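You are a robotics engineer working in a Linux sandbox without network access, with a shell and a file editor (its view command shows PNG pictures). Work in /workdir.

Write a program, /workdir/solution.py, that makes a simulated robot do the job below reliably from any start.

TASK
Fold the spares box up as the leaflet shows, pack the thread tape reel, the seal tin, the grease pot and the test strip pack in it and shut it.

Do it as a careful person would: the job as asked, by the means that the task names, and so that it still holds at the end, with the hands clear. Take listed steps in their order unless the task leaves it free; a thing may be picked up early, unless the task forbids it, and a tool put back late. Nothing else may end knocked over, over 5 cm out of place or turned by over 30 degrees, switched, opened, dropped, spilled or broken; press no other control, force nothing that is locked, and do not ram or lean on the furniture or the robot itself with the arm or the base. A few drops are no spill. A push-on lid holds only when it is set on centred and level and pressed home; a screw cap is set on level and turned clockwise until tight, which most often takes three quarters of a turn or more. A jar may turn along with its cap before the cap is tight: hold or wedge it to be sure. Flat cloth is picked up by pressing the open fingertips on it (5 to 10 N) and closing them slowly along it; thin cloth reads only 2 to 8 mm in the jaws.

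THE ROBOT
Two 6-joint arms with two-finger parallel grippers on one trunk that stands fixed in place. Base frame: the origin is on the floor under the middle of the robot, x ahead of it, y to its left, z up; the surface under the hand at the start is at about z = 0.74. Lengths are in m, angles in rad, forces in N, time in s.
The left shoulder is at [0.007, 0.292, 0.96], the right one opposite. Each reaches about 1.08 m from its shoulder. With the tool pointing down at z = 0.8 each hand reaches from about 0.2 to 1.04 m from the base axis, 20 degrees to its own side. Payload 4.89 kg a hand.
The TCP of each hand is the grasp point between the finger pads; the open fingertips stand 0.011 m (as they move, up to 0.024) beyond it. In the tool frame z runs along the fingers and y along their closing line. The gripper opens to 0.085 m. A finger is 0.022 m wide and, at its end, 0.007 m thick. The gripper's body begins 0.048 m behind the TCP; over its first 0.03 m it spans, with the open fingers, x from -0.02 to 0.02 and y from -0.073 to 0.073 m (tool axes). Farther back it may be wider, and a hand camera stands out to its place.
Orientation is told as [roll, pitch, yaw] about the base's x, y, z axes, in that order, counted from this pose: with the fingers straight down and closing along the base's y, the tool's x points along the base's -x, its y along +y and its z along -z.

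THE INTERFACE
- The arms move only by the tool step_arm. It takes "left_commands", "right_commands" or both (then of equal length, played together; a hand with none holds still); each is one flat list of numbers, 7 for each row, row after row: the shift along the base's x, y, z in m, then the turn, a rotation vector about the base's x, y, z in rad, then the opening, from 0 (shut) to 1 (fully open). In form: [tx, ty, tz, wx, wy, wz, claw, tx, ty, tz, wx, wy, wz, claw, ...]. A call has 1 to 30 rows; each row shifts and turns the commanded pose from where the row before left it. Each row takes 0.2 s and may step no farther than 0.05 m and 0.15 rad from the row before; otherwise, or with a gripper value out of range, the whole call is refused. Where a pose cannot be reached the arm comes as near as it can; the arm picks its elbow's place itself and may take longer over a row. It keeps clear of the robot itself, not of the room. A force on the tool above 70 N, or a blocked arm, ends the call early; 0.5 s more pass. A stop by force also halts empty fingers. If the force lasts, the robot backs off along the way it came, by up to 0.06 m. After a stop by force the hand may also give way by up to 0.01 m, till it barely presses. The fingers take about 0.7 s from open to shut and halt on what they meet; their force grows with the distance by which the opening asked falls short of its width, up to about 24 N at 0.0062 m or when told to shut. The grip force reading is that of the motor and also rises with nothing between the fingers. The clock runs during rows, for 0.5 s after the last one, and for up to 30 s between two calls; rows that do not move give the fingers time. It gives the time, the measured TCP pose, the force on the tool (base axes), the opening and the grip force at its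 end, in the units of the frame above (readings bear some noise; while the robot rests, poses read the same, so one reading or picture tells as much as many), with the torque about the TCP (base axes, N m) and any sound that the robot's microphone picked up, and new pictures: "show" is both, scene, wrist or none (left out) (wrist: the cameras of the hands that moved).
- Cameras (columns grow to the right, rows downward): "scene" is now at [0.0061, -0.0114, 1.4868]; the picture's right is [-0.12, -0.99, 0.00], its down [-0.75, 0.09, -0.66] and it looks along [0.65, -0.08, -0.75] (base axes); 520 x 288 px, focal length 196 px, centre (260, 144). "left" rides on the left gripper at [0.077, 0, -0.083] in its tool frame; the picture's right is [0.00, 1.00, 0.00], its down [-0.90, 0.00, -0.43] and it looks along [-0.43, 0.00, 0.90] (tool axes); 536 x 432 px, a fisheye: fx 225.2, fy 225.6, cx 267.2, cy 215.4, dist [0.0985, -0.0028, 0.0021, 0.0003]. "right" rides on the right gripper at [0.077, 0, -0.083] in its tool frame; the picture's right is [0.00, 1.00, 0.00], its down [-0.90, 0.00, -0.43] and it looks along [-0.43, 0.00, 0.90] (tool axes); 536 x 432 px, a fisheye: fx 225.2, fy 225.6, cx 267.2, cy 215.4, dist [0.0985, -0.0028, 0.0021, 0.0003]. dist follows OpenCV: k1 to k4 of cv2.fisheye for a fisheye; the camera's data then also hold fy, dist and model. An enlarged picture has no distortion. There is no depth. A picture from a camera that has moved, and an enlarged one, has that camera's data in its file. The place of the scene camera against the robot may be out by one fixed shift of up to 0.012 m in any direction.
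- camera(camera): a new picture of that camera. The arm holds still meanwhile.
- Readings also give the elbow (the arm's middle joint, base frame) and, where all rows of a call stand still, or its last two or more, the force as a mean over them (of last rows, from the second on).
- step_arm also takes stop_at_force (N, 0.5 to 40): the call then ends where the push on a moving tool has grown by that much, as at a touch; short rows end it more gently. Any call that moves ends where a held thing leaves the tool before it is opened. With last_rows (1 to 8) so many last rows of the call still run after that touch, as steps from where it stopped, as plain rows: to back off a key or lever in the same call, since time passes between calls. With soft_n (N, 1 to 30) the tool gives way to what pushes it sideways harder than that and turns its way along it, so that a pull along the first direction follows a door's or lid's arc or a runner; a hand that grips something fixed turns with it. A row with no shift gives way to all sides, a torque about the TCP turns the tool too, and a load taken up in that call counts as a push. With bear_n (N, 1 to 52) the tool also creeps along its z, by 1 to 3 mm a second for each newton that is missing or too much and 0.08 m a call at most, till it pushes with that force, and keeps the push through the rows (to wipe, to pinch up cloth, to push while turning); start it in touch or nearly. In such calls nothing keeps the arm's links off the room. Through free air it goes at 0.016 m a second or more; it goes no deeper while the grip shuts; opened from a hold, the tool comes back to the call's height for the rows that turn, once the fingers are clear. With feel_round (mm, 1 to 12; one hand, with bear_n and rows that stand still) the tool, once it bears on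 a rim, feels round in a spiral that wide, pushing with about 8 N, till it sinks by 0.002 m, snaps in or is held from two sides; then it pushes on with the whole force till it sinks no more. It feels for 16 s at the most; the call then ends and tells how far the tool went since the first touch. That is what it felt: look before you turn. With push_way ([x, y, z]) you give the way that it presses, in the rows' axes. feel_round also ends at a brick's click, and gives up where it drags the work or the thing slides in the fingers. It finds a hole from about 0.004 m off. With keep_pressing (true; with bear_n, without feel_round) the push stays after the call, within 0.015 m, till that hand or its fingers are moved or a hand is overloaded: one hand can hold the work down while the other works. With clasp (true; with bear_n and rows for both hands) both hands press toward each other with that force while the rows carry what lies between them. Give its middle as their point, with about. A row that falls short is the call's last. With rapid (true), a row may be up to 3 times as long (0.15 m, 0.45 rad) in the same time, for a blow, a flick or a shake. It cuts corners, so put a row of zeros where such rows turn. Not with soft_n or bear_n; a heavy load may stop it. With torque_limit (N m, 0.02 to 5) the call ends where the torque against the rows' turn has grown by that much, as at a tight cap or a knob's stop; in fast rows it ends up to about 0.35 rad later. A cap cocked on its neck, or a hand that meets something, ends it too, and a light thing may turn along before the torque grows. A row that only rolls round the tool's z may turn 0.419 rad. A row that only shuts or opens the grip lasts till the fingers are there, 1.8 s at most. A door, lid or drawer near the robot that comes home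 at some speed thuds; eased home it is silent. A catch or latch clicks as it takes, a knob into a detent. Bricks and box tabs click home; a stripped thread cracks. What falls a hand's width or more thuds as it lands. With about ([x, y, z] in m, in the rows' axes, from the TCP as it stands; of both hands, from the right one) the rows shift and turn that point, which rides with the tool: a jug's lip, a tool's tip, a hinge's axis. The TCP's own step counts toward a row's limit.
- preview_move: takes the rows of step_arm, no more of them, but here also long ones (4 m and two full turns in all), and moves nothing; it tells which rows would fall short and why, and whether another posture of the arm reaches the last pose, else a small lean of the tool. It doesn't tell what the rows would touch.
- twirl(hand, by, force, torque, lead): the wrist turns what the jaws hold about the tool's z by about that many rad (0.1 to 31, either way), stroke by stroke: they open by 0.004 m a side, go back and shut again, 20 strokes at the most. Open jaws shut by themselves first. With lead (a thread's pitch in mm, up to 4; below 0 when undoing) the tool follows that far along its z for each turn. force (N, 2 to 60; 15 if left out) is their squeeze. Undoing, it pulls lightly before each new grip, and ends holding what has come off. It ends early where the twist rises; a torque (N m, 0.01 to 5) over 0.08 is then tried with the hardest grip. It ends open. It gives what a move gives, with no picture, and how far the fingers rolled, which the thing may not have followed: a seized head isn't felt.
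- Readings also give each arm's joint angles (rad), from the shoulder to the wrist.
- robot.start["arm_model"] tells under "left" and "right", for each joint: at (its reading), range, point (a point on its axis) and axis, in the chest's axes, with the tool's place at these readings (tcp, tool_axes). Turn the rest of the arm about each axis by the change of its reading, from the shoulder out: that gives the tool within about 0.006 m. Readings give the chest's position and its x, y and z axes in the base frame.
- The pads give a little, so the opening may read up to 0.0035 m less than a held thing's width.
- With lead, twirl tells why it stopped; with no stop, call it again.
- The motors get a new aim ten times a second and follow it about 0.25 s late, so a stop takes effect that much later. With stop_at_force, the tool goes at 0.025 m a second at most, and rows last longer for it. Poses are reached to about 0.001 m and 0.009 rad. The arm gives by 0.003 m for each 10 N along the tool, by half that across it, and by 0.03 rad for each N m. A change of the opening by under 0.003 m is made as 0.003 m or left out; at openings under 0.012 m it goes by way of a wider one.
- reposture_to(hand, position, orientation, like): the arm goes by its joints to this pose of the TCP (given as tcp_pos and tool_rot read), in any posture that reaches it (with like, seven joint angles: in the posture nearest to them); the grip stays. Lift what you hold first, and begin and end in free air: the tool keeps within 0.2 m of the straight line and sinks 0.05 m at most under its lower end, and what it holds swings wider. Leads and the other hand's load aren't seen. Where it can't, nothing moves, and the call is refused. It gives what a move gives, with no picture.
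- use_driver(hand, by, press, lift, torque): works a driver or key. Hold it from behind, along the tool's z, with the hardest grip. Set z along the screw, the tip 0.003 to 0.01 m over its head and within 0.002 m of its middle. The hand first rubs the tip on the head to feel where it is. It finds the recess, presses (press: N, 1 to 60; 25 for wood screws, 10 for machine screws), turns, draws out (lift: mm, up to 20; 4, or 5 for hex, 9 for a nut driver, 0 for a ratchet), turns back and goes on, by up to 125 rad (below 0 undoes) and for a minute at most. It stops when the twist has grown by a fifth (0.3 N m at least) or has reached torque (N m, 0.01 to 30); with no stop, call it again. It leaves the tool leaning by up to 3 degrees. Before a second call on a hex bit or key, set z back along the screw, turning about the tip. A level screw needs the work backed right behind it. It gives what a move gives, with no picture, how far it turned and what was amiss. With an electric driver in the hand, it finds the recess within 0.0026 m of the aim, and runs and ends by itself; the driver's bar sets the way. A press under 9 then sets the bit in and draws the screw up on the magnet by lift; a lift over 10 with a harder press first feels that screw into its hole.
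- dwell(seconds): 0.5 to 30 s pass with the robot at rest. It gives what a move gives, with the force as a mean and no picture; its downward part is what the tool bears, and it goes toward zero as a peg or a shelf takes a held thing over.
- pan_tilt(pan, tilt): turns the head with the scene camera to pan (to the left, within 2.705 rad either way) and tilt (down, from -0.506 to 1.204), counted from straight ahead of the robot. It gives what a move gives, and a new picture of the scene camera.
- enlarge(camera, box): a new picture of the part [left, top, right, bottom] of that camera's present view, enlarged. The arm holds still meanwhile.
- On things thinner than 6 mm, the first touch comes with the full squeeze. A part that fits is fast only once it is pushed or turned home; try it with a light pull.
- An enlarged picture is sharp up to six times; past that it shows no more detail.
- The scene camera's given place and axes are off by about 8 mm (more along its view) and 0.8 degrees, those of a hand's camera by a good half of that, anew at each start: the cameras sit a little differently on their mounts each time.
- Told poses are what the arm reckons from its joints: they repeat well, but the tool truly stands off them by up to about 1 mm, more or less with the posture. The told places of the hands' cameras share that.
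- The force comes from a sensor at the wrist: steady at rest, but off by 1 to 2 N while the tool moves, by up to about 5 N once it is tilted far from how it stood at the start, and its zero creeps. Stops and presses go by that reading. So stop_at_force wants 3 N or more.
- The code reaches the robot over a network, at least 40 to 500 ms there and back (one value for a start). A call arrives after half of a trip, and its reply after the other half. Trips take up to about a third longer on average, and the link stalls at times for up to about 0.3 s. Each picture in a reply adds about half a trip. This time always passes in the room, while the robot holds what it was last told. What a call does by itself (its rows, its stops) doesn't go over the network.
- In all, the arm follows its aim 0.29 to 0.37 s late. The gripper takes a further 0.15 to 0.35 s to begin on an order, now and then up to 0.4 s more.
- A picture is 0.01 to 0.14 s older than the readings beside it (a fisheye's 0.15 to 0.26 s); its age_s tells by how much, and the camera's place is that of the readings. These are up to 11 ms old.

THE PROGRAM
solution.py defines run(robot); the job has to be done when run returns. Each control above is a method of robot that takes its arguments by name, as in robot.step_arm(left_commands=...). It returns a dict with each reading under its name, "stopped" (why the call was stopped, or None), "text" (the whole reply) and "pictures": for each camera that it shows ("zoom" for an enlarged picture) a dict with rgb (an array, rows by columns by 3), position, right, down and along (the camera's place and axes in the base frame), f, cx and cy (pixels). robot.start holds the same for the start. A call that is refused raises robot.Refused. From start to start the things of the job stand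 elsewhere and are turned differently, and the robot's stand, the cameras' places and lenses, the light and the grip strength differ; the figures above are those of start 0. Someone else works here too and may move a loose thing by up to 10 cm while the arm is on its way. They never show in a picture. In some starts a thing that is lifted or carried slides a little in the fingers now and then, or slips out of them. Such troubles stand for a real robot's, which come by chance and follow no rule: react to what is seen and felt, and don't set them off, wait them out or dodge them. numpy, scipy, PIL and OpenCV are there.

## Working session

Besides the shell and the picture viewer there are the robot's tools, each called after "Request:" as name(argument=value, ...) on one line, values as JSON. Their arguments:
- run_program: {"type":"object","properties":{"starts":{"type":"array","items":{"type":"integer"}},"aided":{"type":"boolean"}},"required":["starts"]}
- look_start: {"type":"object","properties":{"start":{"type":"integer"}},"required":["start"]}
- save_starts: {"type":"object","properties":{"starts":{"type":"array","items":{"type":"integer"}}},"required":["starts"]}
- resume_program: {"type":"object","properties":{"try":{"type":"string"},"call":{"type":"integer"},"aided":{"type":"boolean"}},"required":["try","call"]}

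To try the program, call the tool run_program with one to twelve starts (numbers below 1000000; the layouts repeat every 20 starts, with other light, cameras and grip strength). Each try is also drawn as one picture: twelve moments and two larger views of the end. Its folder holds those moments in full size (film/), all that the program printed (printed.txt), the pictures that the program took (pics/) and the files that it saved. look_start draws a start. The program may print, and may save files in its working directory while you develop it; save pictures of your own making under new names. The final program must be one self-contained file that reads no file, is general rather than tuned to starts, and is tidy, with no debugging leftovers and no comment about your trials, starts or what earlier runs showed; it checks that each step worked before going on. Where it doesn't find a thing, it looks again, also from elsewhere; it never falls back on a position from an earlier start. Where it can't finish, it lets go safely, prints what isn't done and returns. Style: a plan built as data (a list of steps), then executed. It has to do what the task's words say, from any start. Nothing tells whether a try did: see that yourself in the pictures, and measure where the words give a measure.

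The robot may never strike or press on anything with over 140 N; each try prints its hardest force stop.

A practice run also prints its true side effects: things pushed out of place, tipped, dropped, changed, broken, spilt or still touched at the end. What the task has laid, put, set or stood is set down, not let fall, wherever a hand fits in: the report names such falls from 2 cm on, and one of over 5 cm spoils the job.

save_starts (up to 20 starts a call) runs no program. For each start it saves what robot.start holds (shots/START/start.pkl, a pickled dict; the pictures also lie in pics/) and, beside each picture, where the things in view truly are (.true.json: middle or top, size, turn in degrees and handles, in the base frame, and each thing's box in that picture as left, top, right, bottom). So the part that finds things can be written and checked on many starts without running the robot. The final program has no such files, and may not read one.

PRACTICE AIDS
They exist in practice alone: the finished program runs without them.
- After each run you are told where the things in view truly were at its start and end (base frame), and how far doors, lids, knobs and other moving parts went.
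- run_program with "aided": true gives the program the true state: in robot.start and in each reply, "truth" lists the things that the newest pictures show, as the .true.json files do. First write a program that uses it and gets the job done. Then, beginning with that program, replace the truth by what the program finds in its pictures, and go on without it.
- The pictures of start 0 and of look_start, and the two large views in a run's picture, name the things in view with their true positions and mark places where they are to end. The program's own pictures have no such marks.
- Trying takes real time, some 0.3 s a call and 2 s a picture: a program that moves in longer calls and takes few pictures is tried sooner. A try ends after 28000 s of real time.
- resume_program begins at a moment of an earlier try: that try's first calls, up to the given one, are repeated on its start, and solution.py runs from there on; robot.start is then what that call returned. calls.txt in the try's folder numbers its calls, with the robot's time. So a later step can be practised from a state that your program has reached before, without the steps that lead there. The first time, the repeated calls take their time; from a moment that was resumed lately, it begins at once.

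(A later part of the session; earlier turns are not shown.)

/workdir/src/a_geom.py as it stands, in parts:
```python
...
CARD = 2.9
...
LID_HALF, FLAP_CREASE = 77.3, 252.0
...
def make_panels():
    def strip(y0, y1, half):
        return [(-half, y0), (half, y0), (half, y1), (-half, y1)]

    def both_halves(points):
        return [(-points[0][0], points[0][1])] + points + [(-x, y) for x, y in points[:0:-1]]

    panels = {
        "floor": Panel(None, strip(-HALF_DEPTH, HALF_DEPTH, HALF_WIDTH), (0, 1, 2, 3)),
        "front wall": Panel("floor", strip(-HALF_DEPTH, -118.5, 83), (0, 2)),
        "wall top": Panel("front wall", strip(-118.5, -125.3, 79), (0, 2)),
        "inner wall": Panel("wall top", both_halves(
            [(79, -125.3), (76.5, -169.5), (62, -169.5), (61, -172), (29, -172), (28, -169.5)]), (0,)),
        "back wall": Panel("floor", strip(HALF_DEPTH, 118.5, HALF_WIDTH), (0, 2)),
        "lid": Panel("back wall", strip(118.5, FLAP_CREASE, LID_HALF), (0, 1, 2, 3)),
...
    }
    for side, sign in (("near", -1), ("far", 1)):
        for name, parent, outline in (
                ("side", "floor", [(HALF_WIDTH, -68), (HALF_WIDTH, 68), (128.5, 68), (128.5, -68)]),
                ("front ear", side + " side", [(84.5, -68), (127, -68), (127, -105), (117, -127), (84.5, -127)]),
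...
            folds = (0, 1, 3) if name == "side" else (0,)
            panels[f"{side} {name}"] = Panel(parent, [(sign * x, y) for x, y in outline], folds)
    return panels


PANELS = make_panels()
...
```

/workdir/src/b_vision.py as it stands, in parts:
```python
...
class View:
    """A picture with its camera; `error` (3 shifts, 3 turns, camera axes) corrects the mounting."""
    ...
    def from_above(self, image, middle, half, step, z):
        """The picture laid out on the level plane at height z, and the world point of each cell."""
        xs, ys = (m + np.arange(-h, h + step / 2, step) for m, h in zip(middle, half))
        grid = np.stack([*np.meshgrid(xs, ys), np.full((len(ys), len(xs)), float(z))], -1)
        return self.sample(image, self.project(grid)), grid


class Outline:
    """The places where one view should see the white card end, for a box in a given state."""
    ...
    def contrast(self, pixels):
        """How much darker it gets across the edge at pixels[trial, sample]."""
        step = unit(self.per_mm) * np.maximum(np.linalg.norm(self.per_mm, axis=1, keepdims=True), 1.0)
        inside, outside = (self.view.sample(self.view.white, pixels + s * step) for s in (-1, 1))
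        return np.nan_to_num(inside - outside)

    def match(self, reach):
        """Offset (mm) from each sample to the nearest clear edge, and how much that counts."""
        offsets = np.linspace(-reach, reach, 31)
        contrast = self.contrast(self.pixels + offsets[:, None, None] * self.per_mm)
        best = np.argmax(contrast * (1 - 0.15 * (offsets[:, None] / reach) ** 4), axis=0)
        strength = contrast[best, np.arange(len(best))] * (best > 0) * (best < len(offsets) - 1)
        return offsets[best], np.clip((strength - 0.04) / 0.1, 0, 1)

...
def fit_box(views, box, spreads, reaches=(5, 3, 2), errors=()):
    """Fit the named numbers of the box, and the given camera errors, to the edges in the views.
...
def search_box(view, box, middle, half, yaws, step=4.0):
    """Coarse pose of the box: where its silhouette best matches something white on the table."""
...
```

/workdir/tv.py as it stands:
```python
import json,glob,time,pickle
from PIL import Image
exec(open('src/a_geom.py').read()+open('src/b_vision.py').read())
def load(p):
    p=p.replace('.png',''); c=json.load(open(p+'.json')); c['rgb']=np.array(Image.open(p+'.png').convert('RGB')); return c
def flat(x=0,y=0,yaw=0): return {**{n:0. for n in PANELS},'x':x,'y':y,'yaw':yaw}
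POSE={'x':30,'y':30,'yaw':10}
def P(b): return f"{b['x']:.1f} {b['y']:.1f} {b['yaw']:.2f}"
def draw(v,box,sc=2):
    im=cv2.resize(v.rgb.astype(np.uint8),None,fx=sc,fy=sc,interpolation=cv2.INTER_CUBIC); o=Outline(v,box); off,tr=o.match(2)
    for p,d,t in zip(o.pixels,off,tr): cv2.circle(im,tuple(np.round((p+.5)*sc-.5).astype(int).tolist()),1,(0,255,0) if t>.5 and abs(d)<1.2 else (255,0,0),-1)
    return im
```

View /workdir/v/a.png

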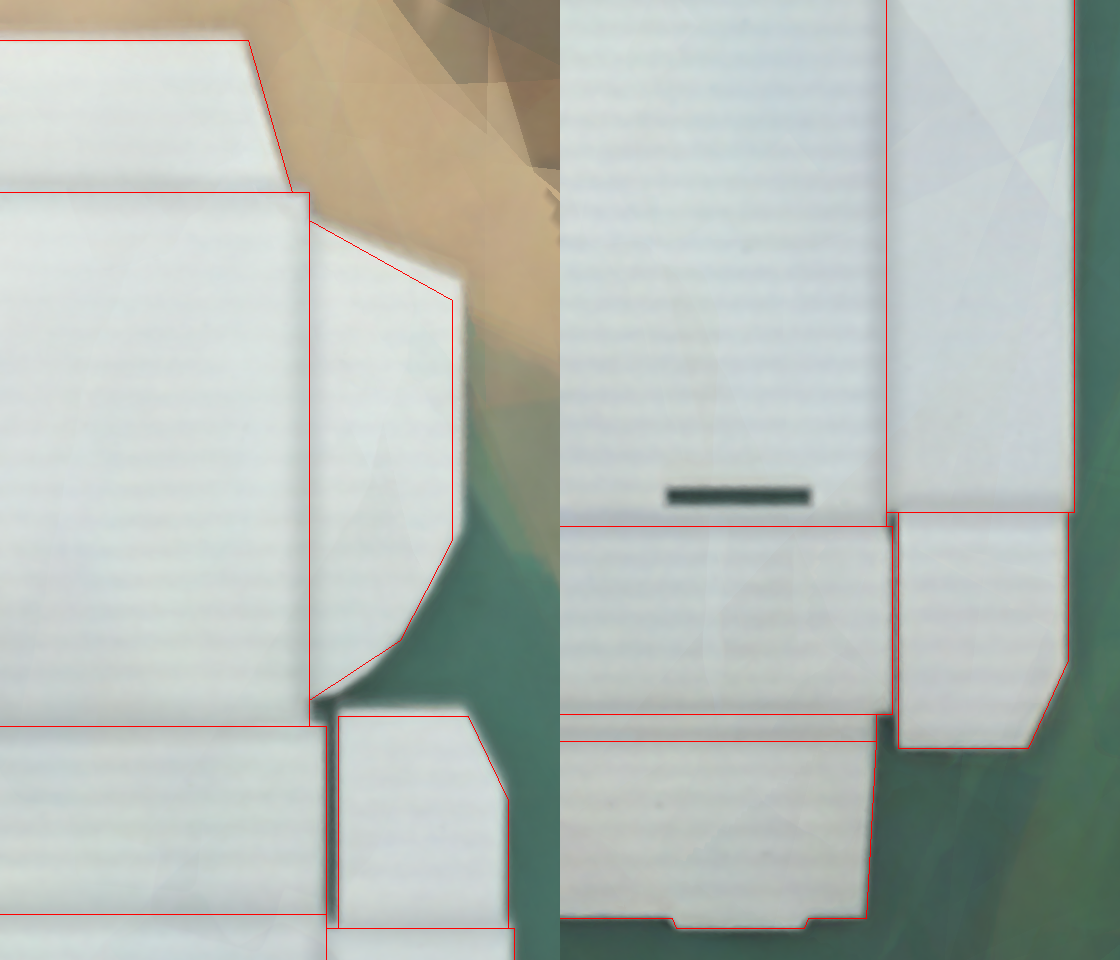

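```bash
cd /workdir && python3 - <<'E'
s=open('src/a_geom.py').read()
s=s.replace("(127, 100), (117, 121), (84.5, 121)","(127, 101), (116.5, 123), (84.5, 123)")
s=s.replace("[(LID_HALF, 125), (LID_HALF, 245), (113, 225), (113, 165), (100, 140)]","[(LID_HALF, 124.5), (LID_HALF, 246), (115.5, 230), (115.5, 169), (102, 141), (84, 125.5)]")
s=s.replace("(62, 290)","(61.5, 291.5)")
open('src/a_geom.py','w').write(s)
E
cat > t1.py <<'E'
exec(open('tv.py').read())
from collections import defaultdict
R=defaultdict(list)
for s,T in ((5,(697,0,-25)),(4,(626,57,20)),(19,(592,91,-32)),(16,(705,126,8))):
    fs=sorted(glob.glob(f'runs/039_start{s}/pics/*.png')); E={k:np.zeros(6) for k in('left','right','zoom')}
    fs=[f for f in fs if 'scene' not in f][-5:]; V=[View(load(f),E[f.split('_')[-1][:-4]]) for f in fs]
    b=search_box(V[-1],flat(),(T[0]+20,T[1]-10),(100,100),range(-45,45,5)); b,q=fit_box(V[-1:],b,POSE,(12,8,5)); t0=time.time()
    b,q=fit_box(V,b,POSE,(16,12,8,5,3,3,2),list(E.values())); print(s,T,P(b),round(q,2),round(time.time()-t0,2),{k:np.round(e,1).tolist() for k,e in E.items()})
    print('  ',[P(fit_box([v],b,POSE)[0]) for v in V])
    for v in V:
        o=Outline(v,b); off,tr=o.match(3); pts=np.concatenate([p[1] for p in o.parts])[o.keep]
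        for n,p,d,t in zip(o.names,pts,off,tr):
            C=np.array(PANELS[n].outline); D=np.roll(C,-1,0); i=np.argmin(np.linalg.norm(C-p[:2],axis=1)+np.linalg.norm(D-p[:2],axis=1)-np.linalg.norm(C-D,axis=1))
            if t>.8: R[n.replace('near ','').replace('far ',''),i,tuple(C[i].tolist())].append(d)
print('; '.join(f'{k[0]} {k[2]} {np.median(v):.1f}' for k,v in sorted(R.items()) if len(v)>30))
E
python3 t1.py
```

```text
5 (697, 0, -25) 696.1 -1.6 -24.30 0.81 0.29 {'left': [-4.1, 1.4, -2.0, -0.5, -0.0, -0.6], 'right': [2.9, -2.6, 4.7, 0.3, 0.7, -0.4], 'zoom': [-2.5, 2.2, -2.3, -0.3, -0.8, 0.1]}
   ['696.6 -1.0 -24.20', '696.2 -2.0 -24.30', '696.0 -1.3 -24.30', '695.8 -2.2 -24.30', '696.1 -1.7 -24.30']
4 (626, 57, 20) 626.7 57.5 19.90 0.79 0.29 {'left': [0.1, 2.7, -14.6, 0.5, 0.2, -0.7], 'right': [0.0, 0.8, 4.9, 0.6, 0.5, -0.2], 'zoom': [-8.0, 0.5, 1.0, -0.3, -1.0, -0.2]}
   ['626.8 57.8 19.83', '627.3 56.0 19.93', '626.6 57.9 19.91', '626.7 57.3 19.91', '626.7 57.5 19.89']
19 (592, 91, -32) 592.0 89.6 -32.51 0.8 0.3 {'left': [0.6, 0.8, 1.8, 0.1, 0.1, -0.1], 'right': [-3.9, -2.4, 3.7, -0.3, -0.0, -0.2], 'zoom': [6.4, 0.9, -19.4, 0.8, 0.1, -0.2]}
   ['591.7 89.2 -32.56', '592.0 89.8 -32.50', '591.9 89.2 -32.50', '592.2 89.8 -32.51', '592.1 89.6 -32.51']
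16 (705, 126, 8) 705.1 125.8 8.35 0.82 0.3 {'left': [-3.4, 3.3, 9.7, 0.7, -0.6, -0.1], 'right': [-4.9, -0.3, -1.2, 0.1, -0.0, -0.2], 'zoom': [-4.7, -1.1, 14.5, -0.1, -0.2, 1.0]}
   ['705.2 126.1 8.30', '705.5 124.5 8.40', '705.0 126.2 8.37', '705.0 125.5 8.37', '705.1 125.7 8.36']
back ear (-127.0, 68.0) -0.4; back ear (127.0, 68.0) -0.4; back ear (-127.0, 101.0) 0.4; back ear (127.0, 101.0) 0.4; back ear (-116.5, 123.0) 0.4; back ear (116.5, 123.0) 0.7; back ear (-84.5, 123.0) 0.0; back ear (84.5, 123.0) 0.0; back wall (-81.5, 118.5) 0.0; flap (73.0, 252.0) -0.6; flap (61.5, 291.5) 0.0; flap (-61.5, 291.5) -0.6; front ear (-127.0, -68.0) -0.4; front ear (127.0, -68.0) -0.4; front ear (-127.0, -105.0) 0.3; front ear (127.0, -105.0) 0.2; front ear (-117.0, -127.0) 0.4; front ear (117.0, -127.0) 0.2; front ear (-84.5, -127.0) -0.2; front ear (84.5, -127.0) -0.2; front wall (83.0, -118.5) 0.0; front wall (-83.0, -118.5) -0.4; inner wall (79.0, -125.3) -0.2; inner wall (76.5, -169.5) 0.0; inner wall (61.0, -172.0) 0.2; inner wall (28.0, -169.5) 0.0; inner wall (-29.0, -172.0) 0.4; inner wall (-62.0, -169.5) 0.0; inner wall (-76.5, -169.5) -0.2; lid (77.3, 118.5) 0.4; lid (77.3, 252.0) 0.4; lid (-77.3, 252.0) 0.4; side (-128.5, 68.0) 0.0; side (128.5, 68.0) 0.0; wing (-77.3, 246.0) 0.4; wing (77.3, 246.0) 0.4; wing (-115.5, 230.0) 0.4; wing (115.5, 230.0) 0.4; wing (-115.5, 169.0) 0.4; wing (115.5, 169.0) 0.2; wing (-102.0, 141.0) 0.0; wing (102.0, 141.0) 0.0
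```

```bash
cd /workdir && cut -c1-230 runs/029_start9/printed.txt; head -8 runs/030_start9/printed.txt | cut -c1-230; cut -c1-230 runs/032_start9/printed.txt
```

```text
pry z0=-0.4 ['r39.0 e44.8 f16.3 fz0.2 dz0.8 tilt1.1'] f=14.3 t18 LS=33 box[2,-1,1] -1 tilt0
second t21 L[-119.0,17.0,33.5] F[-6.0,0.2,1.2] LS=54 box[2,-1,1] -1 tilt0
over t30 L[-64.1,17.5,23.1] F[-4.7,1.4,8.5] LS=142 LFE=-17 LBE=-17 box[3,-1,1] -1 tilt0
pry z0=-0.5 ['r39.0 e46.6 f18.2 fz0.3 dz0.4 tilt0.8'] f=15.0 t44 LS=83 RS=33 LFE=-4 LBE=-4 box[0,-1,1] 0 tilt0
second t48 L[119.0,18.0,33.4] F[5.1,1.5,0.6] LS=83 RS=56 LFE=-4 LBE=-4 box[0,-1,1] 0 tilt0
over t56 L[66.0,18.2,23.8] F[4.1,0.6,8.7] LS=83 RS=140 LFE=-4 RFE=-12 LBE=-4 RBE=-12 box[0,-1,1] 0 tilt0
ear t67 LS=83 RS=81 LFE=-4 LBE=-4 RBE=139 box[0,-1,1] 0 tilt0
ear t79 LS=83 RS=80 LFE=-4 LBE=136 RBE=79 box[0,-1,1] 0 tilt0
hold t88 L[-1.3,25.5,7.8] F[-2.6,2.5,43.9] R[-1.8,-25.4,8.2] F[-1.2,-2.4,40.9] LS=81 RS=80 LFE=-4 LBE=78 RBE=79 box[0,-1,1] 0 tilt0
ear t100 LS=81 RS=82 LFE=-4 RFE=134 LBE=78 RBE=79 box[0,-1,1] 0 tilt0
ear t112 LS=83 RS=81 LFE=134 RFE=76 LBE=78 RBE=79 box[0,-1,1] 0 tilt0
rel t115 LS=82 RS=81 LFE=76 RFE=76 LBE=78 RBE=79 box[0,-1,1] 0 tilt0
pry z0=-0.3 ['r39.5 e47.3 f21.6 fz2.6 dz0.9 tilt0.8'] f=17.4 t131 LS=82 RS=81 LFE=76 RFE=76 LBE=78 RBE=79 WT=15 IW=21 box[0,1,2] 0 tilt0
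second t134 R[-0.1,-159.3,38.2] F[-3.4,-10.9,10.5] LS=82 RS=81 LFE=76 RFE=76 LBE=78 RBE=79 WT=10 IW=47 box[0,2,2] 0 tilt0
over t139 R[-0.1,-106.8,25.1] F[0.1,-3.0,1.9] LS=82 RS=81 LFE=76 RFE=76 LBE=78 RBE=79 WT=11 IW=129 box[0,2,2] 0 tilt0
hold t147 LS=82 RS=81 LFE=76 RFE=76 LBE=78 RBE=79 WT=1 IW=72 box[0,1,1] 0 tilt0
corner t152 R[0.8,-136.7,0.3] F[0.8,-18.0,3.8] LS=82 RS=81 LFE=76 RFE=76 LBE=78 RBE=79 WT=3 IW=92 box[0,1,1] 0 tilt0
up t157 R[0.1,-86.6,32.0] F[0.7,-2.6,2.0] LS=77 RS=76 LFE=88 RFE=88 LBE=78 RBE=79 FW=86 WT=1 IW=72 box[0,1,1] 0 tilt0
out o50/50 g0 t164 R[-0.1,-119.6,40.6] F[-1.3,-0.4,2.3] LS=77 RS=76 LFE=76 RFE=76 LBE=78 RBE=79 FW=41 WT=1 IW=72 box[0,1,1] 0 tilt0
(-24, 72)o49/49 g2 t170 R[0.2,-60.4,50.8] F[-1.0,-3.6,0.9] LS=76 RS=75 LFE=87 RFE=86 LBE=78 RBE=79 FW=80 WT=2 IW=73 box[0,0,1] 0 tilt0
   (left tool)
halfo35/34 g4 t173 R[-28.7,-56.6,41.2] F[-1.6,-5.1,17.0] LS=81 RS=81 LFE=94 RFE=94 LBE=78 RBE=79 FW=91 WT=7 IW=96 box[1,0,1] 0 tilt0
ino18/8 g24 t177 R[-30.0,-64.1,25.2] F[-4.3,7.7,20.1] LS=87 RS=87 LFE=90 RFE=90 LBE=78 RBE=79 FW=91 WT=54 IW=122 box[1,0,1] 0 tilt0
above t183 L[55.7,-66.6,68.0] F[0.3,0.5,1.0] R[-28.9,-68.1,17.6] F[-0.7,0.3,6.7] LS=88 RS=88 LFE=90 RFE=90 LBE=78 RBE=79 FW=90 WT=60 IW=120 box[1,0,2] 0 tilt0
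50 t185 L[55.3,-66.7,53.7] F[-2.1,1.9,12.9] R[-28.8,-68.1,17.6] F[0.0,-0.7,6.1] LS=88 RS=88 LFE=90 RFE=90 LBE=78 RBE=79 FW=90 WT=60 IW=120 BW=-0 box[1,0,2] 0 tilt0
45 t187 L[55.5,-67.0,53.4] F[-4.6,2.8,21.7] R[-28.7,-68.2,17.6] F[0.9,-1.0,6.3] LS=88 RS=88 LFE=90 RFE=90 LBE=78 RBE=79 FW=90 WT=60 IW=119 BW=-1 box[1,0,2] 0 tilt0
40 t188 L[56.1,-67.4,53.5] F[-7.4,4.4,31.6] R[-28.4,-68.4,17.5] F[2.3,-1.4,4.9] LS=88 RS=88 LFE=90 RFE=90 LBE=78 RBE=79 FW=90 WT=61 IW=119 BW=-1 box[2,0,2] 0 tilt0
36 t190 L[56.4,-67.8,53.3] F[-9.5,5.5,37.7] R[-28.2,-68.6,17.6] F[3.5,-1.9,4.3] LS=88 RS=88 LFE=90 RFE=90 LBE=78 RBE=79 FW=90 WT=62 IW=118 BW=-1 box[2,0,2] 0 tilt1
   | heard: click, click
open t194 R[-29.9,-68.1,13.5] F[0.4,-0.5,0.0] LS=89 RS=89 LFE=90 RFE=90 LBE=78 RBE=79 FW=89 WT=84 IW=95 box[3,-1,2] -1 tilt0
end t195 L[55.7,-67.2,78.8] F[0.5,0.3,1.0] R[-29.7,-67.7,78.8] F[0.4,-0.4,-0.3] LS=89 RS=89 LFE=90 RFE=90 LBE=78 RBE=79 FW=89 WT=84 IW=95 box[3,-1,2] -1 tilt0
```

```bash
cd /workdir && cat >> src/b_vision.py <<'E'
def scan_crease(views, box, name, angles):
    """The angle of one crease at which the edges of its panel, and of those on it, show best."""
    names = [n for n, panel in PANELS.items() if name in (n, panel.parent)]

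    def evidence(angle):
        outlines = [Outline(view, {**box, name: angle}, names) for view in views]
        return sum(np.clip(o.contrast(o.pixels[None]) - 0.03, -0.05, 0.2).sum() for o in outlines if len(o.pixels))

    return float(max(angles, key=evidence))


# `size` is the width that the jaws take, the length and the height. `hue` is the range of hues of
# the item's top and `painted` how far down its sides that colour goes. `place` is its spot in the
# box and `spin` the hand's spin as it is set down there.
Item = namedtuple("Item", "size hue painted place spin")
ITEMS = {
    "seal tin": Item((46, 46, 18), (335, 375), 0, (-32, -27), 90),
    "test strip pack": Item((36, 70, 17), (105, 158), 17, (33, -21), 0),
    "thread tape reel": Item((52, 52, 17), (205, 245), 2, (-29, 28), 90),
    "grease pot": Item((40, 40, 19), (42, 72), 5, (36, 28), 90),
}
Sighting = namedtuple("Sighting", "point yaw misfit")


def colour_mask(view, balance, hue, saturation):
    hsv = cv2.cvtColor(cv2.GaussianBlur((view.rgb / balance).astype(np.float32), (0, 0), 0.8), cv2.COLOR_RGB2HSV)
    in_range = (hsv[..., 0] - hue[0]) % 360 < hue[1] - hue[0]
    return (in_range & (hsv[..., 1] > saturation) & (hsv[..., 2] > 30)).astype(np.float32)


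def white_balance(view, box):
    """The camera's colour cast, read off the white floor of the box."""
    colour = np.nanmedian(view.from_above(view.rgb, (box["x"], box["y"]), (60, 60), 4, CARD)[0], axis=(0, 1))
    return colour / colour.mean()


def find_item(view, balance, item, middle, half, foot):
    """The patch of the item's colour whose size is nearest to the item's, or None."""
    sightings = []
    step = 1.0 if max(half) < 200 else 2.0
    for saturation in (0.35, 0.5, 0.65):
        mask, grid = view.from_above(colour_mask(view, balance, item.hue, saturation), middle, half, step,
                                     foot + item.size[2] - item.painted / 2)
        mask = cv2.morphologyEx((mask > 0.5).astype(np.uint8), cv2.MORPH_OPEN, np.ones((int(4 / step),) * 2))
        for contour in cv2.findContours(mask, cv2.RETR_EXTERNAL, cv2.CHAIN_APPROX_SIMPLE)[0]:
            centre, sides, angle = cv2.minAreaRect(contour)
            misfit = np.abs(step * (np.sort(sides) + 1) / item.size[:2] - 1).max()
            point = grid[0, 0] + step * np.array([*centre, 0])
            sightings.append(Sighting(point, angle + 90 * (sides[0] < sides[1]), misfit))
    return min((s for s in sightings if s.misfit < 0.5), key=lambda s: s.misfit, default=None)


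def find_mat(view, balance):
    """The middle of the green cutting mat along x, or None."""
    mask, grid = view.from_above(colour_mask(view, balance, (135, 190), 0.2), (650, 0), (400, 330), 4, 0)
    columns = grid[0, np.sum(mask > 0.5, axis=0) > 25, 0]
    return (columns.min() + columns.max()) / 2 if len(columns) > 40 else None


E
cat > t3.py <<'E'
exec(open('tv.py').read())
for s in range(20):
    st=pickle.load(open(f'shots/{s}/start.pkl','rb')); d={}
    for f in glob.glob(f'shots/{s}/pics/*.true.json'):
        for t in json.load(open(f))['things']: d[t['name']]=t
    T=d['spares box']; v=View(st['pictures']['scene'],np.zeros(6))
    b=search_box(v,flat(),(640,30),(300,300),range(-180,180,5)); b,q=fit_box([v],b,POSE,(12,8,5)); e=np.array([b['x'],b['y']])-np.array(T['centre'][:2])*1000
    w=white_balance(v,b); o=f'{s} {np.round(w,2)} mat {find_mat(v,w)-e[0]:.0f}'
    hsv=cv2.cvtColor((v.rgb/w).astype(np.float32),cv2.COLOR_RGB2HSV)
    for n,it in ITEMS.items():
        g=find_item(v,w,it,(650,-250),(380,400),4)
        o+=' | '+(f"{np.round(g.point[:2]-e-np.array(d[n]['centre'][:2])*1000)} {g.misfit:.2f}" if g else 'None')
        if g and 'pack' in n: o+=f" y{(g.yaw-d[n]['yaw'])%180-90:.0f}"
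    print(o)
E
python3 t3.py
```

```text
0 [0.93 1.   1.07] mat 548 | [-5.  0.] 0.13 | [1. 1.] 0.26 y-4 | [-2.  1.] 0.04 | [-3.  0.] 0.20
1 [0.92 1.01 1.06] mat 569 | [-4.  4.] 0.08 | [-1.  5.] 0.43 y-11 | [-4.  6.] 0.07 | [-5.  5.] 0.07
2 [0.97 1.01 1.02] mat 618 | [-3.  3.] 0.15 | [-10.   5.] 0.22 y1 | [-1.  6.] 0.08 | [1. 8.] 0.10
3 [0.96 1.02 1.02] mat 667 | [5. 3.] 0.09 | [ 6. -1.] 0.39 y8 | [7. 1.] 0.07 | [3. 4.] 0.11
4 [1.   1.03 0.98] mat 618 | [-3.  3.] 0.06 | [  1. -17.] 0.34 y-11 | [-2.  1.] 0.09 | [-2.  2.] 0.36
5 [1.01 1.03 0.97] mat 717 | [4. 1.] 0.20 | [ 6. 11.] 0.39 y-5 | [ 7. -2.] 0.07 | [4. 2.] 0.15
6 [0.95 1.   1.05] mat 526 | [19. 13.] 0.05 | [17. 11.] 0.28 y-3 | [17.  9.] 0.07 | [15. 10.] 0.15
7 [0.98 1.01 1.01] mat 621 | [-1. -3.] 0.09 | [ 0. -3.] 0.39 y-1 | [ 1. -5.] 0.07 | [-1. -4.] 0.14
8 [0.97 1.02 1.01] mat 562 | [-5. -8.] 0.06 | [ -7. -17.] 0.39 y-2 | [-0. -8.] 0.03 | [-3. -8.] 0.13Traceback (most recent call last):
  File "/workdir/t3.py", line 8, in <module>
    w=white_balance(v,b); o=f'{s} {np.round(w,2)} mat {find_mat(v,w)-e[0]:.0f}'
                                                       ~~~~~~~~~~~~~^~~~~
TypeError: unsupported operand type(s) for -: 'NoneType' and 'float'
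```

```bash
cd /workdir && ls && cat src/a_geom.py && cat src/b_vision.py
```

```text
__pycache__
clr.py
e1.py
e2.py
e3.py
e4.py
e5.py
e6.py
e7.py
e8.py
e9.py
e_front.py
e_roll1.py
e_roll2.py
e_sides.py
last.sh
mk.sh
mont.py
ov.py
p1.py
pics
runs
shots
show_truth.py
solution.py
src
start0
t1.py
t2.py
t3.py
tv.py
v
vis.py
xlib.py
"""Fold the spares box, pack the four spares in it and shut it.

Lengths are in mm and angles in degrees. World points are the robot's base frame with z counted
from the table top. The box frame has its origin in the middle of the box's floor, y toward the
lid and z up.
"""
import re
from collections import namedtuple

import cv2
import numpy as np
from scipy.spatial.transform import Rotation

TABLE = np.array([0.0, 0.0, 740.0])
X, Y, Z = np.eye(3)
HANDS = ("left", "right")


def cos(a):
    return np.cos(np.radians(a))


def sin(a):
    return np.sin(np.radians(a))


def unit(v):
    return v / (np.linalg.norm(v, axis=-1, keepdims=True) + 1e-12)


def turn(axis, angle):
    return cv2.Rodrigues(np.radians(angle) * np.asarray(axis, float))[0]


def heading(azimuth):
    return np.array([cos(azimuth), sin(azimuth), 0.0])


# ------------------------------------------------------------------------------ the box

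CARD = 2.9
HALF_WIDTH, HALF_DEPTH, WALL = 81.5, 71.5, 47.0
LID_HALF, FLAP_CREASE = 77.3, 252.0

# A panel's outline is given on the flat blank and begins with the two ends of its crease.
# `folds` numbers those of its edges that are creases over their whole length.
Panel = namedtuple("Panel", "parent outline folds")


def make_panels():
    def strip(y0, y1, half):
        return [(-half, y0), (half, y0), (half, y1), (-half, y1)]

    def both_halves(points):
        return [(-points[0][0], points[0][1])] + points + [(-x, y) for x, y in points[:0:-1]]

    panels = {
        "floor": Panel(None, strip(-HALF_DEPTH, HALF_DEPTH, HALF_WIDTH), (0, 1, 2, 3)),
        "front wall": Panel("floor", strip(-HALF_DEPTH, -118.5, 83), (0, 2)),
        "wall top": Panel("front wall", strip(-118.5, -125.3, 79), (0, 2)),
        "inner wall": Panel("wall top", both_halves(
            [(79, -125.3), (76.5, -169.5), (62, -169.5), (61, -172), (29, -172), (28, -169.5)]), (0,)),
        "back wall": Panel("floor", strip(HALF_DEPTH, 118.5, HALF_WIDTH), (0, 2)),
        "lid": Panel("back wall", strip(118.5, FLAP_CREASE, LID_HALF), (0, 1, 2, 3)),
        "flap": Panel("lid", both_halves([(73, FLAP_CREASE), (61.5, 291.5)]), (0,)),
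    }
    for side, sign in (("near", -1), ("far", 1)):
        for name, parent, outline in (
                ("side", "floor", [(HALF_WIDTH, -68), (HALF_WIDTH, 68), (128.5, 68), (128.5, -68)]),
                ("front ear", side + " side", [(84.5, -68), (127, -68), (127, -105), (117, -127), (84.5, -127)]),
                ("back ear", side + " side", [(84.5, 68), (127, 68), (127, 101), (116.5, 123), (84.5, 123)]),
                ("wing", "lid", [(LID_HALF, 124.5), (LID_HALF, 246), (115.5, 230), (115.5, 169), (102, 141), (84, 125.5)])):
            folds = (0, 1, 3) if name == "side" else (0,)
            panels[f"{side} {name}"] = Panel(parent, [(sign * x, y) for x, y in outline], folds)
    return panels


PANELS = make_panels()


def edge_samples(panel, spacing=4.0):
    """Points along a panel's edges, their outward normals and whether they lie on a crease."""
    corners = np.array([(x, y, CARD / 2) for x, y in panel.outline])
    ends = np.roll(corners, -1, axis=0)
    winding = np.sign(np.cross(corners, ends)[:, 2].sum())
    points, normals, creases = [], [], []
    for i, (a, b) in enumerate(zip(corners, ends)):
        length = np.linalg.norm(b - a)
        for d in np.arange(3.0, length - 2.0, spacing):
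            points.append(a + (b - a) * d / length)
            normals.append(np.cross(b - a, Z) * winding / length)
            creases.append(i in panel.folds)
    return np.array(points), np.array(normals), np.array(creases)


EDGES = {name: edge_samples(panel) for name, panel in PANELS.items()}


def panel_mask(panel):
    mask = np.zeros((640, 640), np.uint8)
    return cv2.fillPoly(mask, [np.round(np.array(panel.outline) + 320).astype(np.int32)], 1) > 0


MASKS = {name: panel_mask(panel) for name, panel in PANELS.items()}


def panel_frames(box):
    """Rotation and shift of every panel, for a box given as {x, y, yaw, and each crease's angle}."""
    frames = {"floor": (turn(Z, box["yaw"]), np.array([box["x"], box["y"], 0.0]))}
    for name, panel in PANELS.items():
        if panel.parent:
            pivot = np.array([*panel.outline[0], CARD / 2])
            fold = turn(np.cross(Z, EDGES[name][1][0]), box[name])
            rot, shift = frames[panel.parent]
            frames[name] = (rot @ fold, shift + rot @ (pivot - fold @ pivot))
    return frames


def card_on_rays(frames, eye, points):
    """For the rays from the eye through the points: is there card before them, and behind them?"""
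    before = np.zeros(len(points), bool)
    behind = before.copy()
    reach = np.linalg.norm(points - eye, axis=1)
    rays = (points - eye) / reach[:, None]
    for name, (rot, shift) in frames.items():
        origin, ways = (eye - shift) @ rot, rays @ rot
        depth = (CARD / 2 - origin[2]) / (ways[:, 2] + 1e-12)
        cells = np.clip(origin[:2] + ways[:, :2] * depth[:, None] + 320.5, 0, 639).astype(int)
        hit = MASKS[name][cells[:, 1], cells[:, 0]] & (depth > 0)
        before |= hit & (depth < reach)
        behind |= hit & (depth >= reach)
    return before, behind


# ------------------------------------------------------------------------------ seeing

class View:
    """A picture with its camera; `error` (3 shifts, 3 turns, camera axes) corrects the mounting."""

    def __init__(self, picture, error):
        self.data, self.error = picture, error
        self.rgb = np.asarray(picture["rgb"], np.float32)
        self.told_eye = 1000 * np.asarray(picture["position"], float) - TABLE
        self.told_axes = np.array([picture[k] for k in ("right", "down", "along")], float).T
        self.white = cv2.GaussianBlur(np.log(np.minimum(self.rgb[..., 0], self.rgb[..., 2]) + 60), (0, 0), 0.6)

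    def pose(self):
        return self.told_eye + self.told_axes @ self.error[:3], self.told_axes @ turn(self.error[3:], 1)

    def project(self, points):
        eye, axes = self.pose()
        local, d = (points - eye) @ axes, self.data
        if d.get("model") == "fisheye":
            r = np.hypot(local[..., 0], local[..., 1]) + 1e-9
            theta = np.arctan2(r, local[..., 2])
            scale = theta * np.polyval([*d["dist"][::-1], 1.0], theta ** 2) / r
        else:
            scale = 1 / np.maximum(local[..., 2], 1.0)
        return local[..., :2] * scale[..., None] * (d["f"], d.get("fy") or d["f"]) + (d["cx"], d["cy"]) - 0.5

    @staticmethod
    def sample(image, pixels):
        """Values at a 2-D array of pixel positions; NaN outside the picture."""
        return cv2.remap(image, pixels.astype(np.float32), None, cv2.INTER_LINEAR,
                         borderMode=cv2.BORDER_CONSTANT, borderValue=(np.nan,) * 3)

    def from_above(self, image, middle, half, step, z):
        """The picture laid out on the level plane at height z, and the world point of each cell."""
        xs, ys = (m + np.arange(-h, h + step / 2, step) for m, h in zip(middle, half))
        grid = np.stack([*np.meshgrid(xs, ys), np.full((len(ys), len(xs)), float(z))], -1)
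        return self.sample(image, self.project(grid)), grid


class Outline:
    """The places where one view should see the white card end, for a box in a given state."""

    def __init__(self, view, box, names=tuple(PANELS)):
        self.view, self.parts = view, []
        eye, frames = view.pose()[0], panel_frames(box)
        for name in names:
            flat, normals, creases = EDGES[name]
            rot, shift = frames[name]
            sight = unit((eye - shift) @ rot - flat)
            face = np.sign(sight[:, 2:]) * Z
            across = unit(np.abs(sight[:, 2:]) * normals - np.sum(sight * normals, 1, keepdims=True) * face)
            cut_shows = ~creases & (np.sum(sight * normals, 1) > 0.4)
            self.parts.append([name, flat + face * CARD / 2, across, cut_shows, np.abs(sight[:, 2]) > 0.08])
        points = self.points(frames)
        across = np.concatenate([part[2] @ frames[part[0]][0].T for part in self.parts])
        cut_shows, face_shows = (np.concatenate([part[i] for part in self.parts]) for i in (3, 4))
        hidden = card_on_rays(frames, eye, points + 4 * unit(eye - points))[0]
        card_beside = np.logical_or(*card_on_rays(frames, eye, points + 4.5 * across))
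        self.keep = ~hidden & (cut_shows | face_shows & ~card_beside)
        self.names = np.concatenate([[part[0]] * len(part[1]) for part in self.parts])[self.keep]
        self.per_mm = (view.project(points + across) - view.project(points))[self.keep]
        self.pixels = view.project(points[self.keep])

    def points(self, frames):
        return np.concatenate([part[1] @ frames[part[0]][0].T + frames[part[0]][1] for part in self.parts])

    def contrast(self, pixels):
        """How much darker it gets across the edge at pixels[trial, sample]."""
        step = unit(self.per_mm) * np.maximum(np.linalg.norm(self.per_mm, axis=1, keepdims=True), 1.0)
        inside, outside = (self.view.sample(self.view.white, pixels + s * step) for s in (-1, 1))
        return np.nan_to_num(inside - outside)

    def match(self, reach):
        """Offset (mm) from each sample to the nearest clear edge, and how much that counts."""
        offsets = np.linspace(-reach, reach, 31)
        contrast = self.contrast(self.pixels + offsets[:, None, None] * self.per_mm)
        best = np.argmax(contrast * (1 - 0.15 * (offsets[:, None] / reach) ** 4), axis=0)
        strength = contrast[best, np.arange(len(best))] * (best > 0) * (best < len(offsets) - 1)
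        return offsets[best], np.clip((strength - 0.04) / 0.1, 0, 1)

    def offsets(self, frames):
        """How far (mm) the samples have moved across their edges once the panels stand at `frames`."""
        moved = self.view.project(self.points(frames)[self.keep]) - self.pixels
        return np.sum(moved * self.per_mm, 1) / np.sum(self.per_mm ** 2, 1)


def fit_box(views, box, spreads, reaches=(5, 3, 2), errors=()):
    """Fit the named numbers of the box, and the given camera errors, to the edges in the views.

    `spreads` tells how far each number may be off. Returns the box and the share of its edges
    that were found.
    """
    box, names = dict(box), list(spreads)
    values = np.concatenate([[box[n] for n in names], *errors])
    prior = np.concatenate([values[:len(names)], np.zeros(6 * len(errors))])
    stiffness = 2.0 / np.array([*spreads.values(), *[8, 8, 8, 0.8, 0.8, 0.8] * len(errors)])

    def adopt(v):
        box.update(zip(names, v))
        for error, part in zip(errors, v[len(names):].reshape(-1, 6)):
            error[:] = part
        frames = panel_frames(box)
        return np.concatenate([outline.offsets(frames) for outline in outlines])

    for reach in reaches:
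        outlines = [Outline(view, box) for view in views]
        seen, trust = (np.concatenate(a) for a in zip(*[outline.match(reach) for outline in outlines]))
        slopes = np.array([adopt(values + 0.05 * e) / 0.05 for e in np.eye(len(values))]).T
        step = np.zeros(len(values))
        for scale in reach * np.array([1, 0.6, 0.4, 0.3, 0.3]):
            weights = trust / (1 + ((seen - slopes @ step) / scale) ** 2) ** 2
            step = np.linalg.solve(slopes.T * weights @ slopes + np.diag(stiffness ** 2),
                                   slopes.T @ (weights * seen) + stiffness ** 2 * (prior - values))
        values = values + step
        misses = seen - adopt(values)
    return box, float(np.mean(trust * (np.abs(misses) < 1.2)))


def search_box(view, box, middle, half, yaws, step=4.0):
    """Coarse pose of the box: where its silhouette best matches something white on the table."""
    image, grid = view.from_above(view.white, middle, np.add(half, 320), step, 0)
    image = np.nan_to_num(np.clip(image, *np.nanpercentile(image, (15, 97))), nan=np.nanmedian(image))
    eye, size, best = view.pose()[0], int(320 / step), (-np.inf,)
    for yaw in yaws:
        shape = np.zeros((2 * size + 1,) * 2, np.float32)
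        for name, (rot, shift) in panel_frames({**box, "x": middle[0], "y": middle[1], "yaw": yaw}).items():
            corners = np.array([(x, y, CARD) for x, y in PANELS[name].outline]) @ rot.T + shift
            cast = eye + (corners - eye) * (eye[2] / (eye[2] - corners[:, 2:]))
            cv2.fillPoly(shape, [np.round((cast[:, :2] - middle) / step + size).astype(np.int32)], 1.0)
        score = cv2.matchTemplate(image.astype(np.float32), shape - cv2.blur(shape, (7, 7)), cv2.TM_CCORR)
        _, peak, _, (col, row) = cv2.minMaxLoc(score)
        best = max(best, (peak, *grid[row + size, col + size, :2], yaw))
    return {**box, "x": best[1], "y": best[2], "yaw": float(best[3])}


def scan_crease(views, box, name, angles):
    """The angle of one crease at which the edges of its panel, and of those on it, show best."""
    names = [n for n, panel in PANELS.items() if name in (n, panel.parent)]

    def evidence(angle):
        outlines = [Outline(view, {**box, name: angle}, names) for view in views]
        return sum(np.clip(o.contrast(o.pixels[None]) - 0.03, -0.05, 0.2).sum() for o in outlines if len(o.pixels))

    return float(max(angles, key=evidence))


# `size` is the width that the jaws take, the length and the height. `hue` is the range of hues of
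# the item's top and `painted` how far down its sides that colour goes. `place` is its spot in the
# box and `spin` the hand's spin as it is set down there.
Item = namedtuple("Item", "size hue painted place spin")
ITEMS = {
    "seal tin": Item((46, 46, 18), (335, 375), 0, (-32, -27), 90),
    "test strip pack": Item((36, 70, 17), (105, 158), 17, (33, -21), 0),
    "thread tape reel": Item((52, 52, 17), (205, 245), 2, (-29, 28), 90),
    "grease pot": Item((40, 40, 19), (42, 72), 5, (36, 28), 90),
}
Sighting = namedtuple("Sighting", "point yaw misfit")


def colour_mask(view, balance, hue, saturation):
    hsv = cv2.cvtColor(cv2.GaussianBlur((view.rgb / balance).astype(np.float32), (0, 0), 0.8), cv2.COLOR_RGB2HSV)
    in_range = (hsv[..., 0] - hue[0]) % 360 < hue[1] - hue[0]
    return (in_range & (hsv[..., 1] > saturation) & (hsv[..., 2] > 30)).astype(np.float32)


def white_balance(view, box):
    """The camera's colour cast, read off the white floor of the box."""
    colour = np.nanmedian(view.from_above(view.rgb, (box["x"], box["y"]), (60, 60), 4, CARD)[0], axis=(0, 1))
    return colour / colour.mean()


def find_item(view, balance, item, middle, half, foot):
    """The patch of the item's colour whose size is nearest to the item's, or None."""
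    sightings = []
    step = 1.0 if max(half) < 200 else 2.0
    for saturation in (0.35, 0.5, 0.65):
        mask, grid = view.from_above(colour_mask(view, balance, item.hue, saturation), middle, half, step,
                                     foot + item.size[2] - item.painted / 2)
        mask = cv2.morphologyEx((mask > 0.5).astype(np.uint8), cv2.MORPH_OPEN, np.ones((int(4 / step),) * 2))
        for contour in cv2.findContours(mask, cv2.RETR_EXTERNAL, cv2.CHAIN_APPROX_SIMPLE)[0]:
            centre, sides, angle = cv2.minAreaRect(contour)
            misfit = np.abs(step * (np.sort(sides) + 1) / item.size[:2] - 1).max()
            point = grid[0, 0] + step * np.array([*centre, 0])
            sightings.append(Sighting(point, angle + 90 * (sides[0] < sides[1]), misfit))
    return min((s for s in sightings if s.misfit < 0.5), key=lambda s: s.misfit, default=None)


def find_mat(view, balance):
    """The middle of the green cutting mat along x, or None."""
    mask, grid = view.from_above(colour_mask(view, balance, (135, 190), 0.2), (650, 0), (400, 330), 4, 0)
    columns = grid[0, np.sum(mask > 0.5, axis=0) > 25, 0]
    return (columns.min() + columns.max()) / 2 if len(columns) > 40 else None
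```

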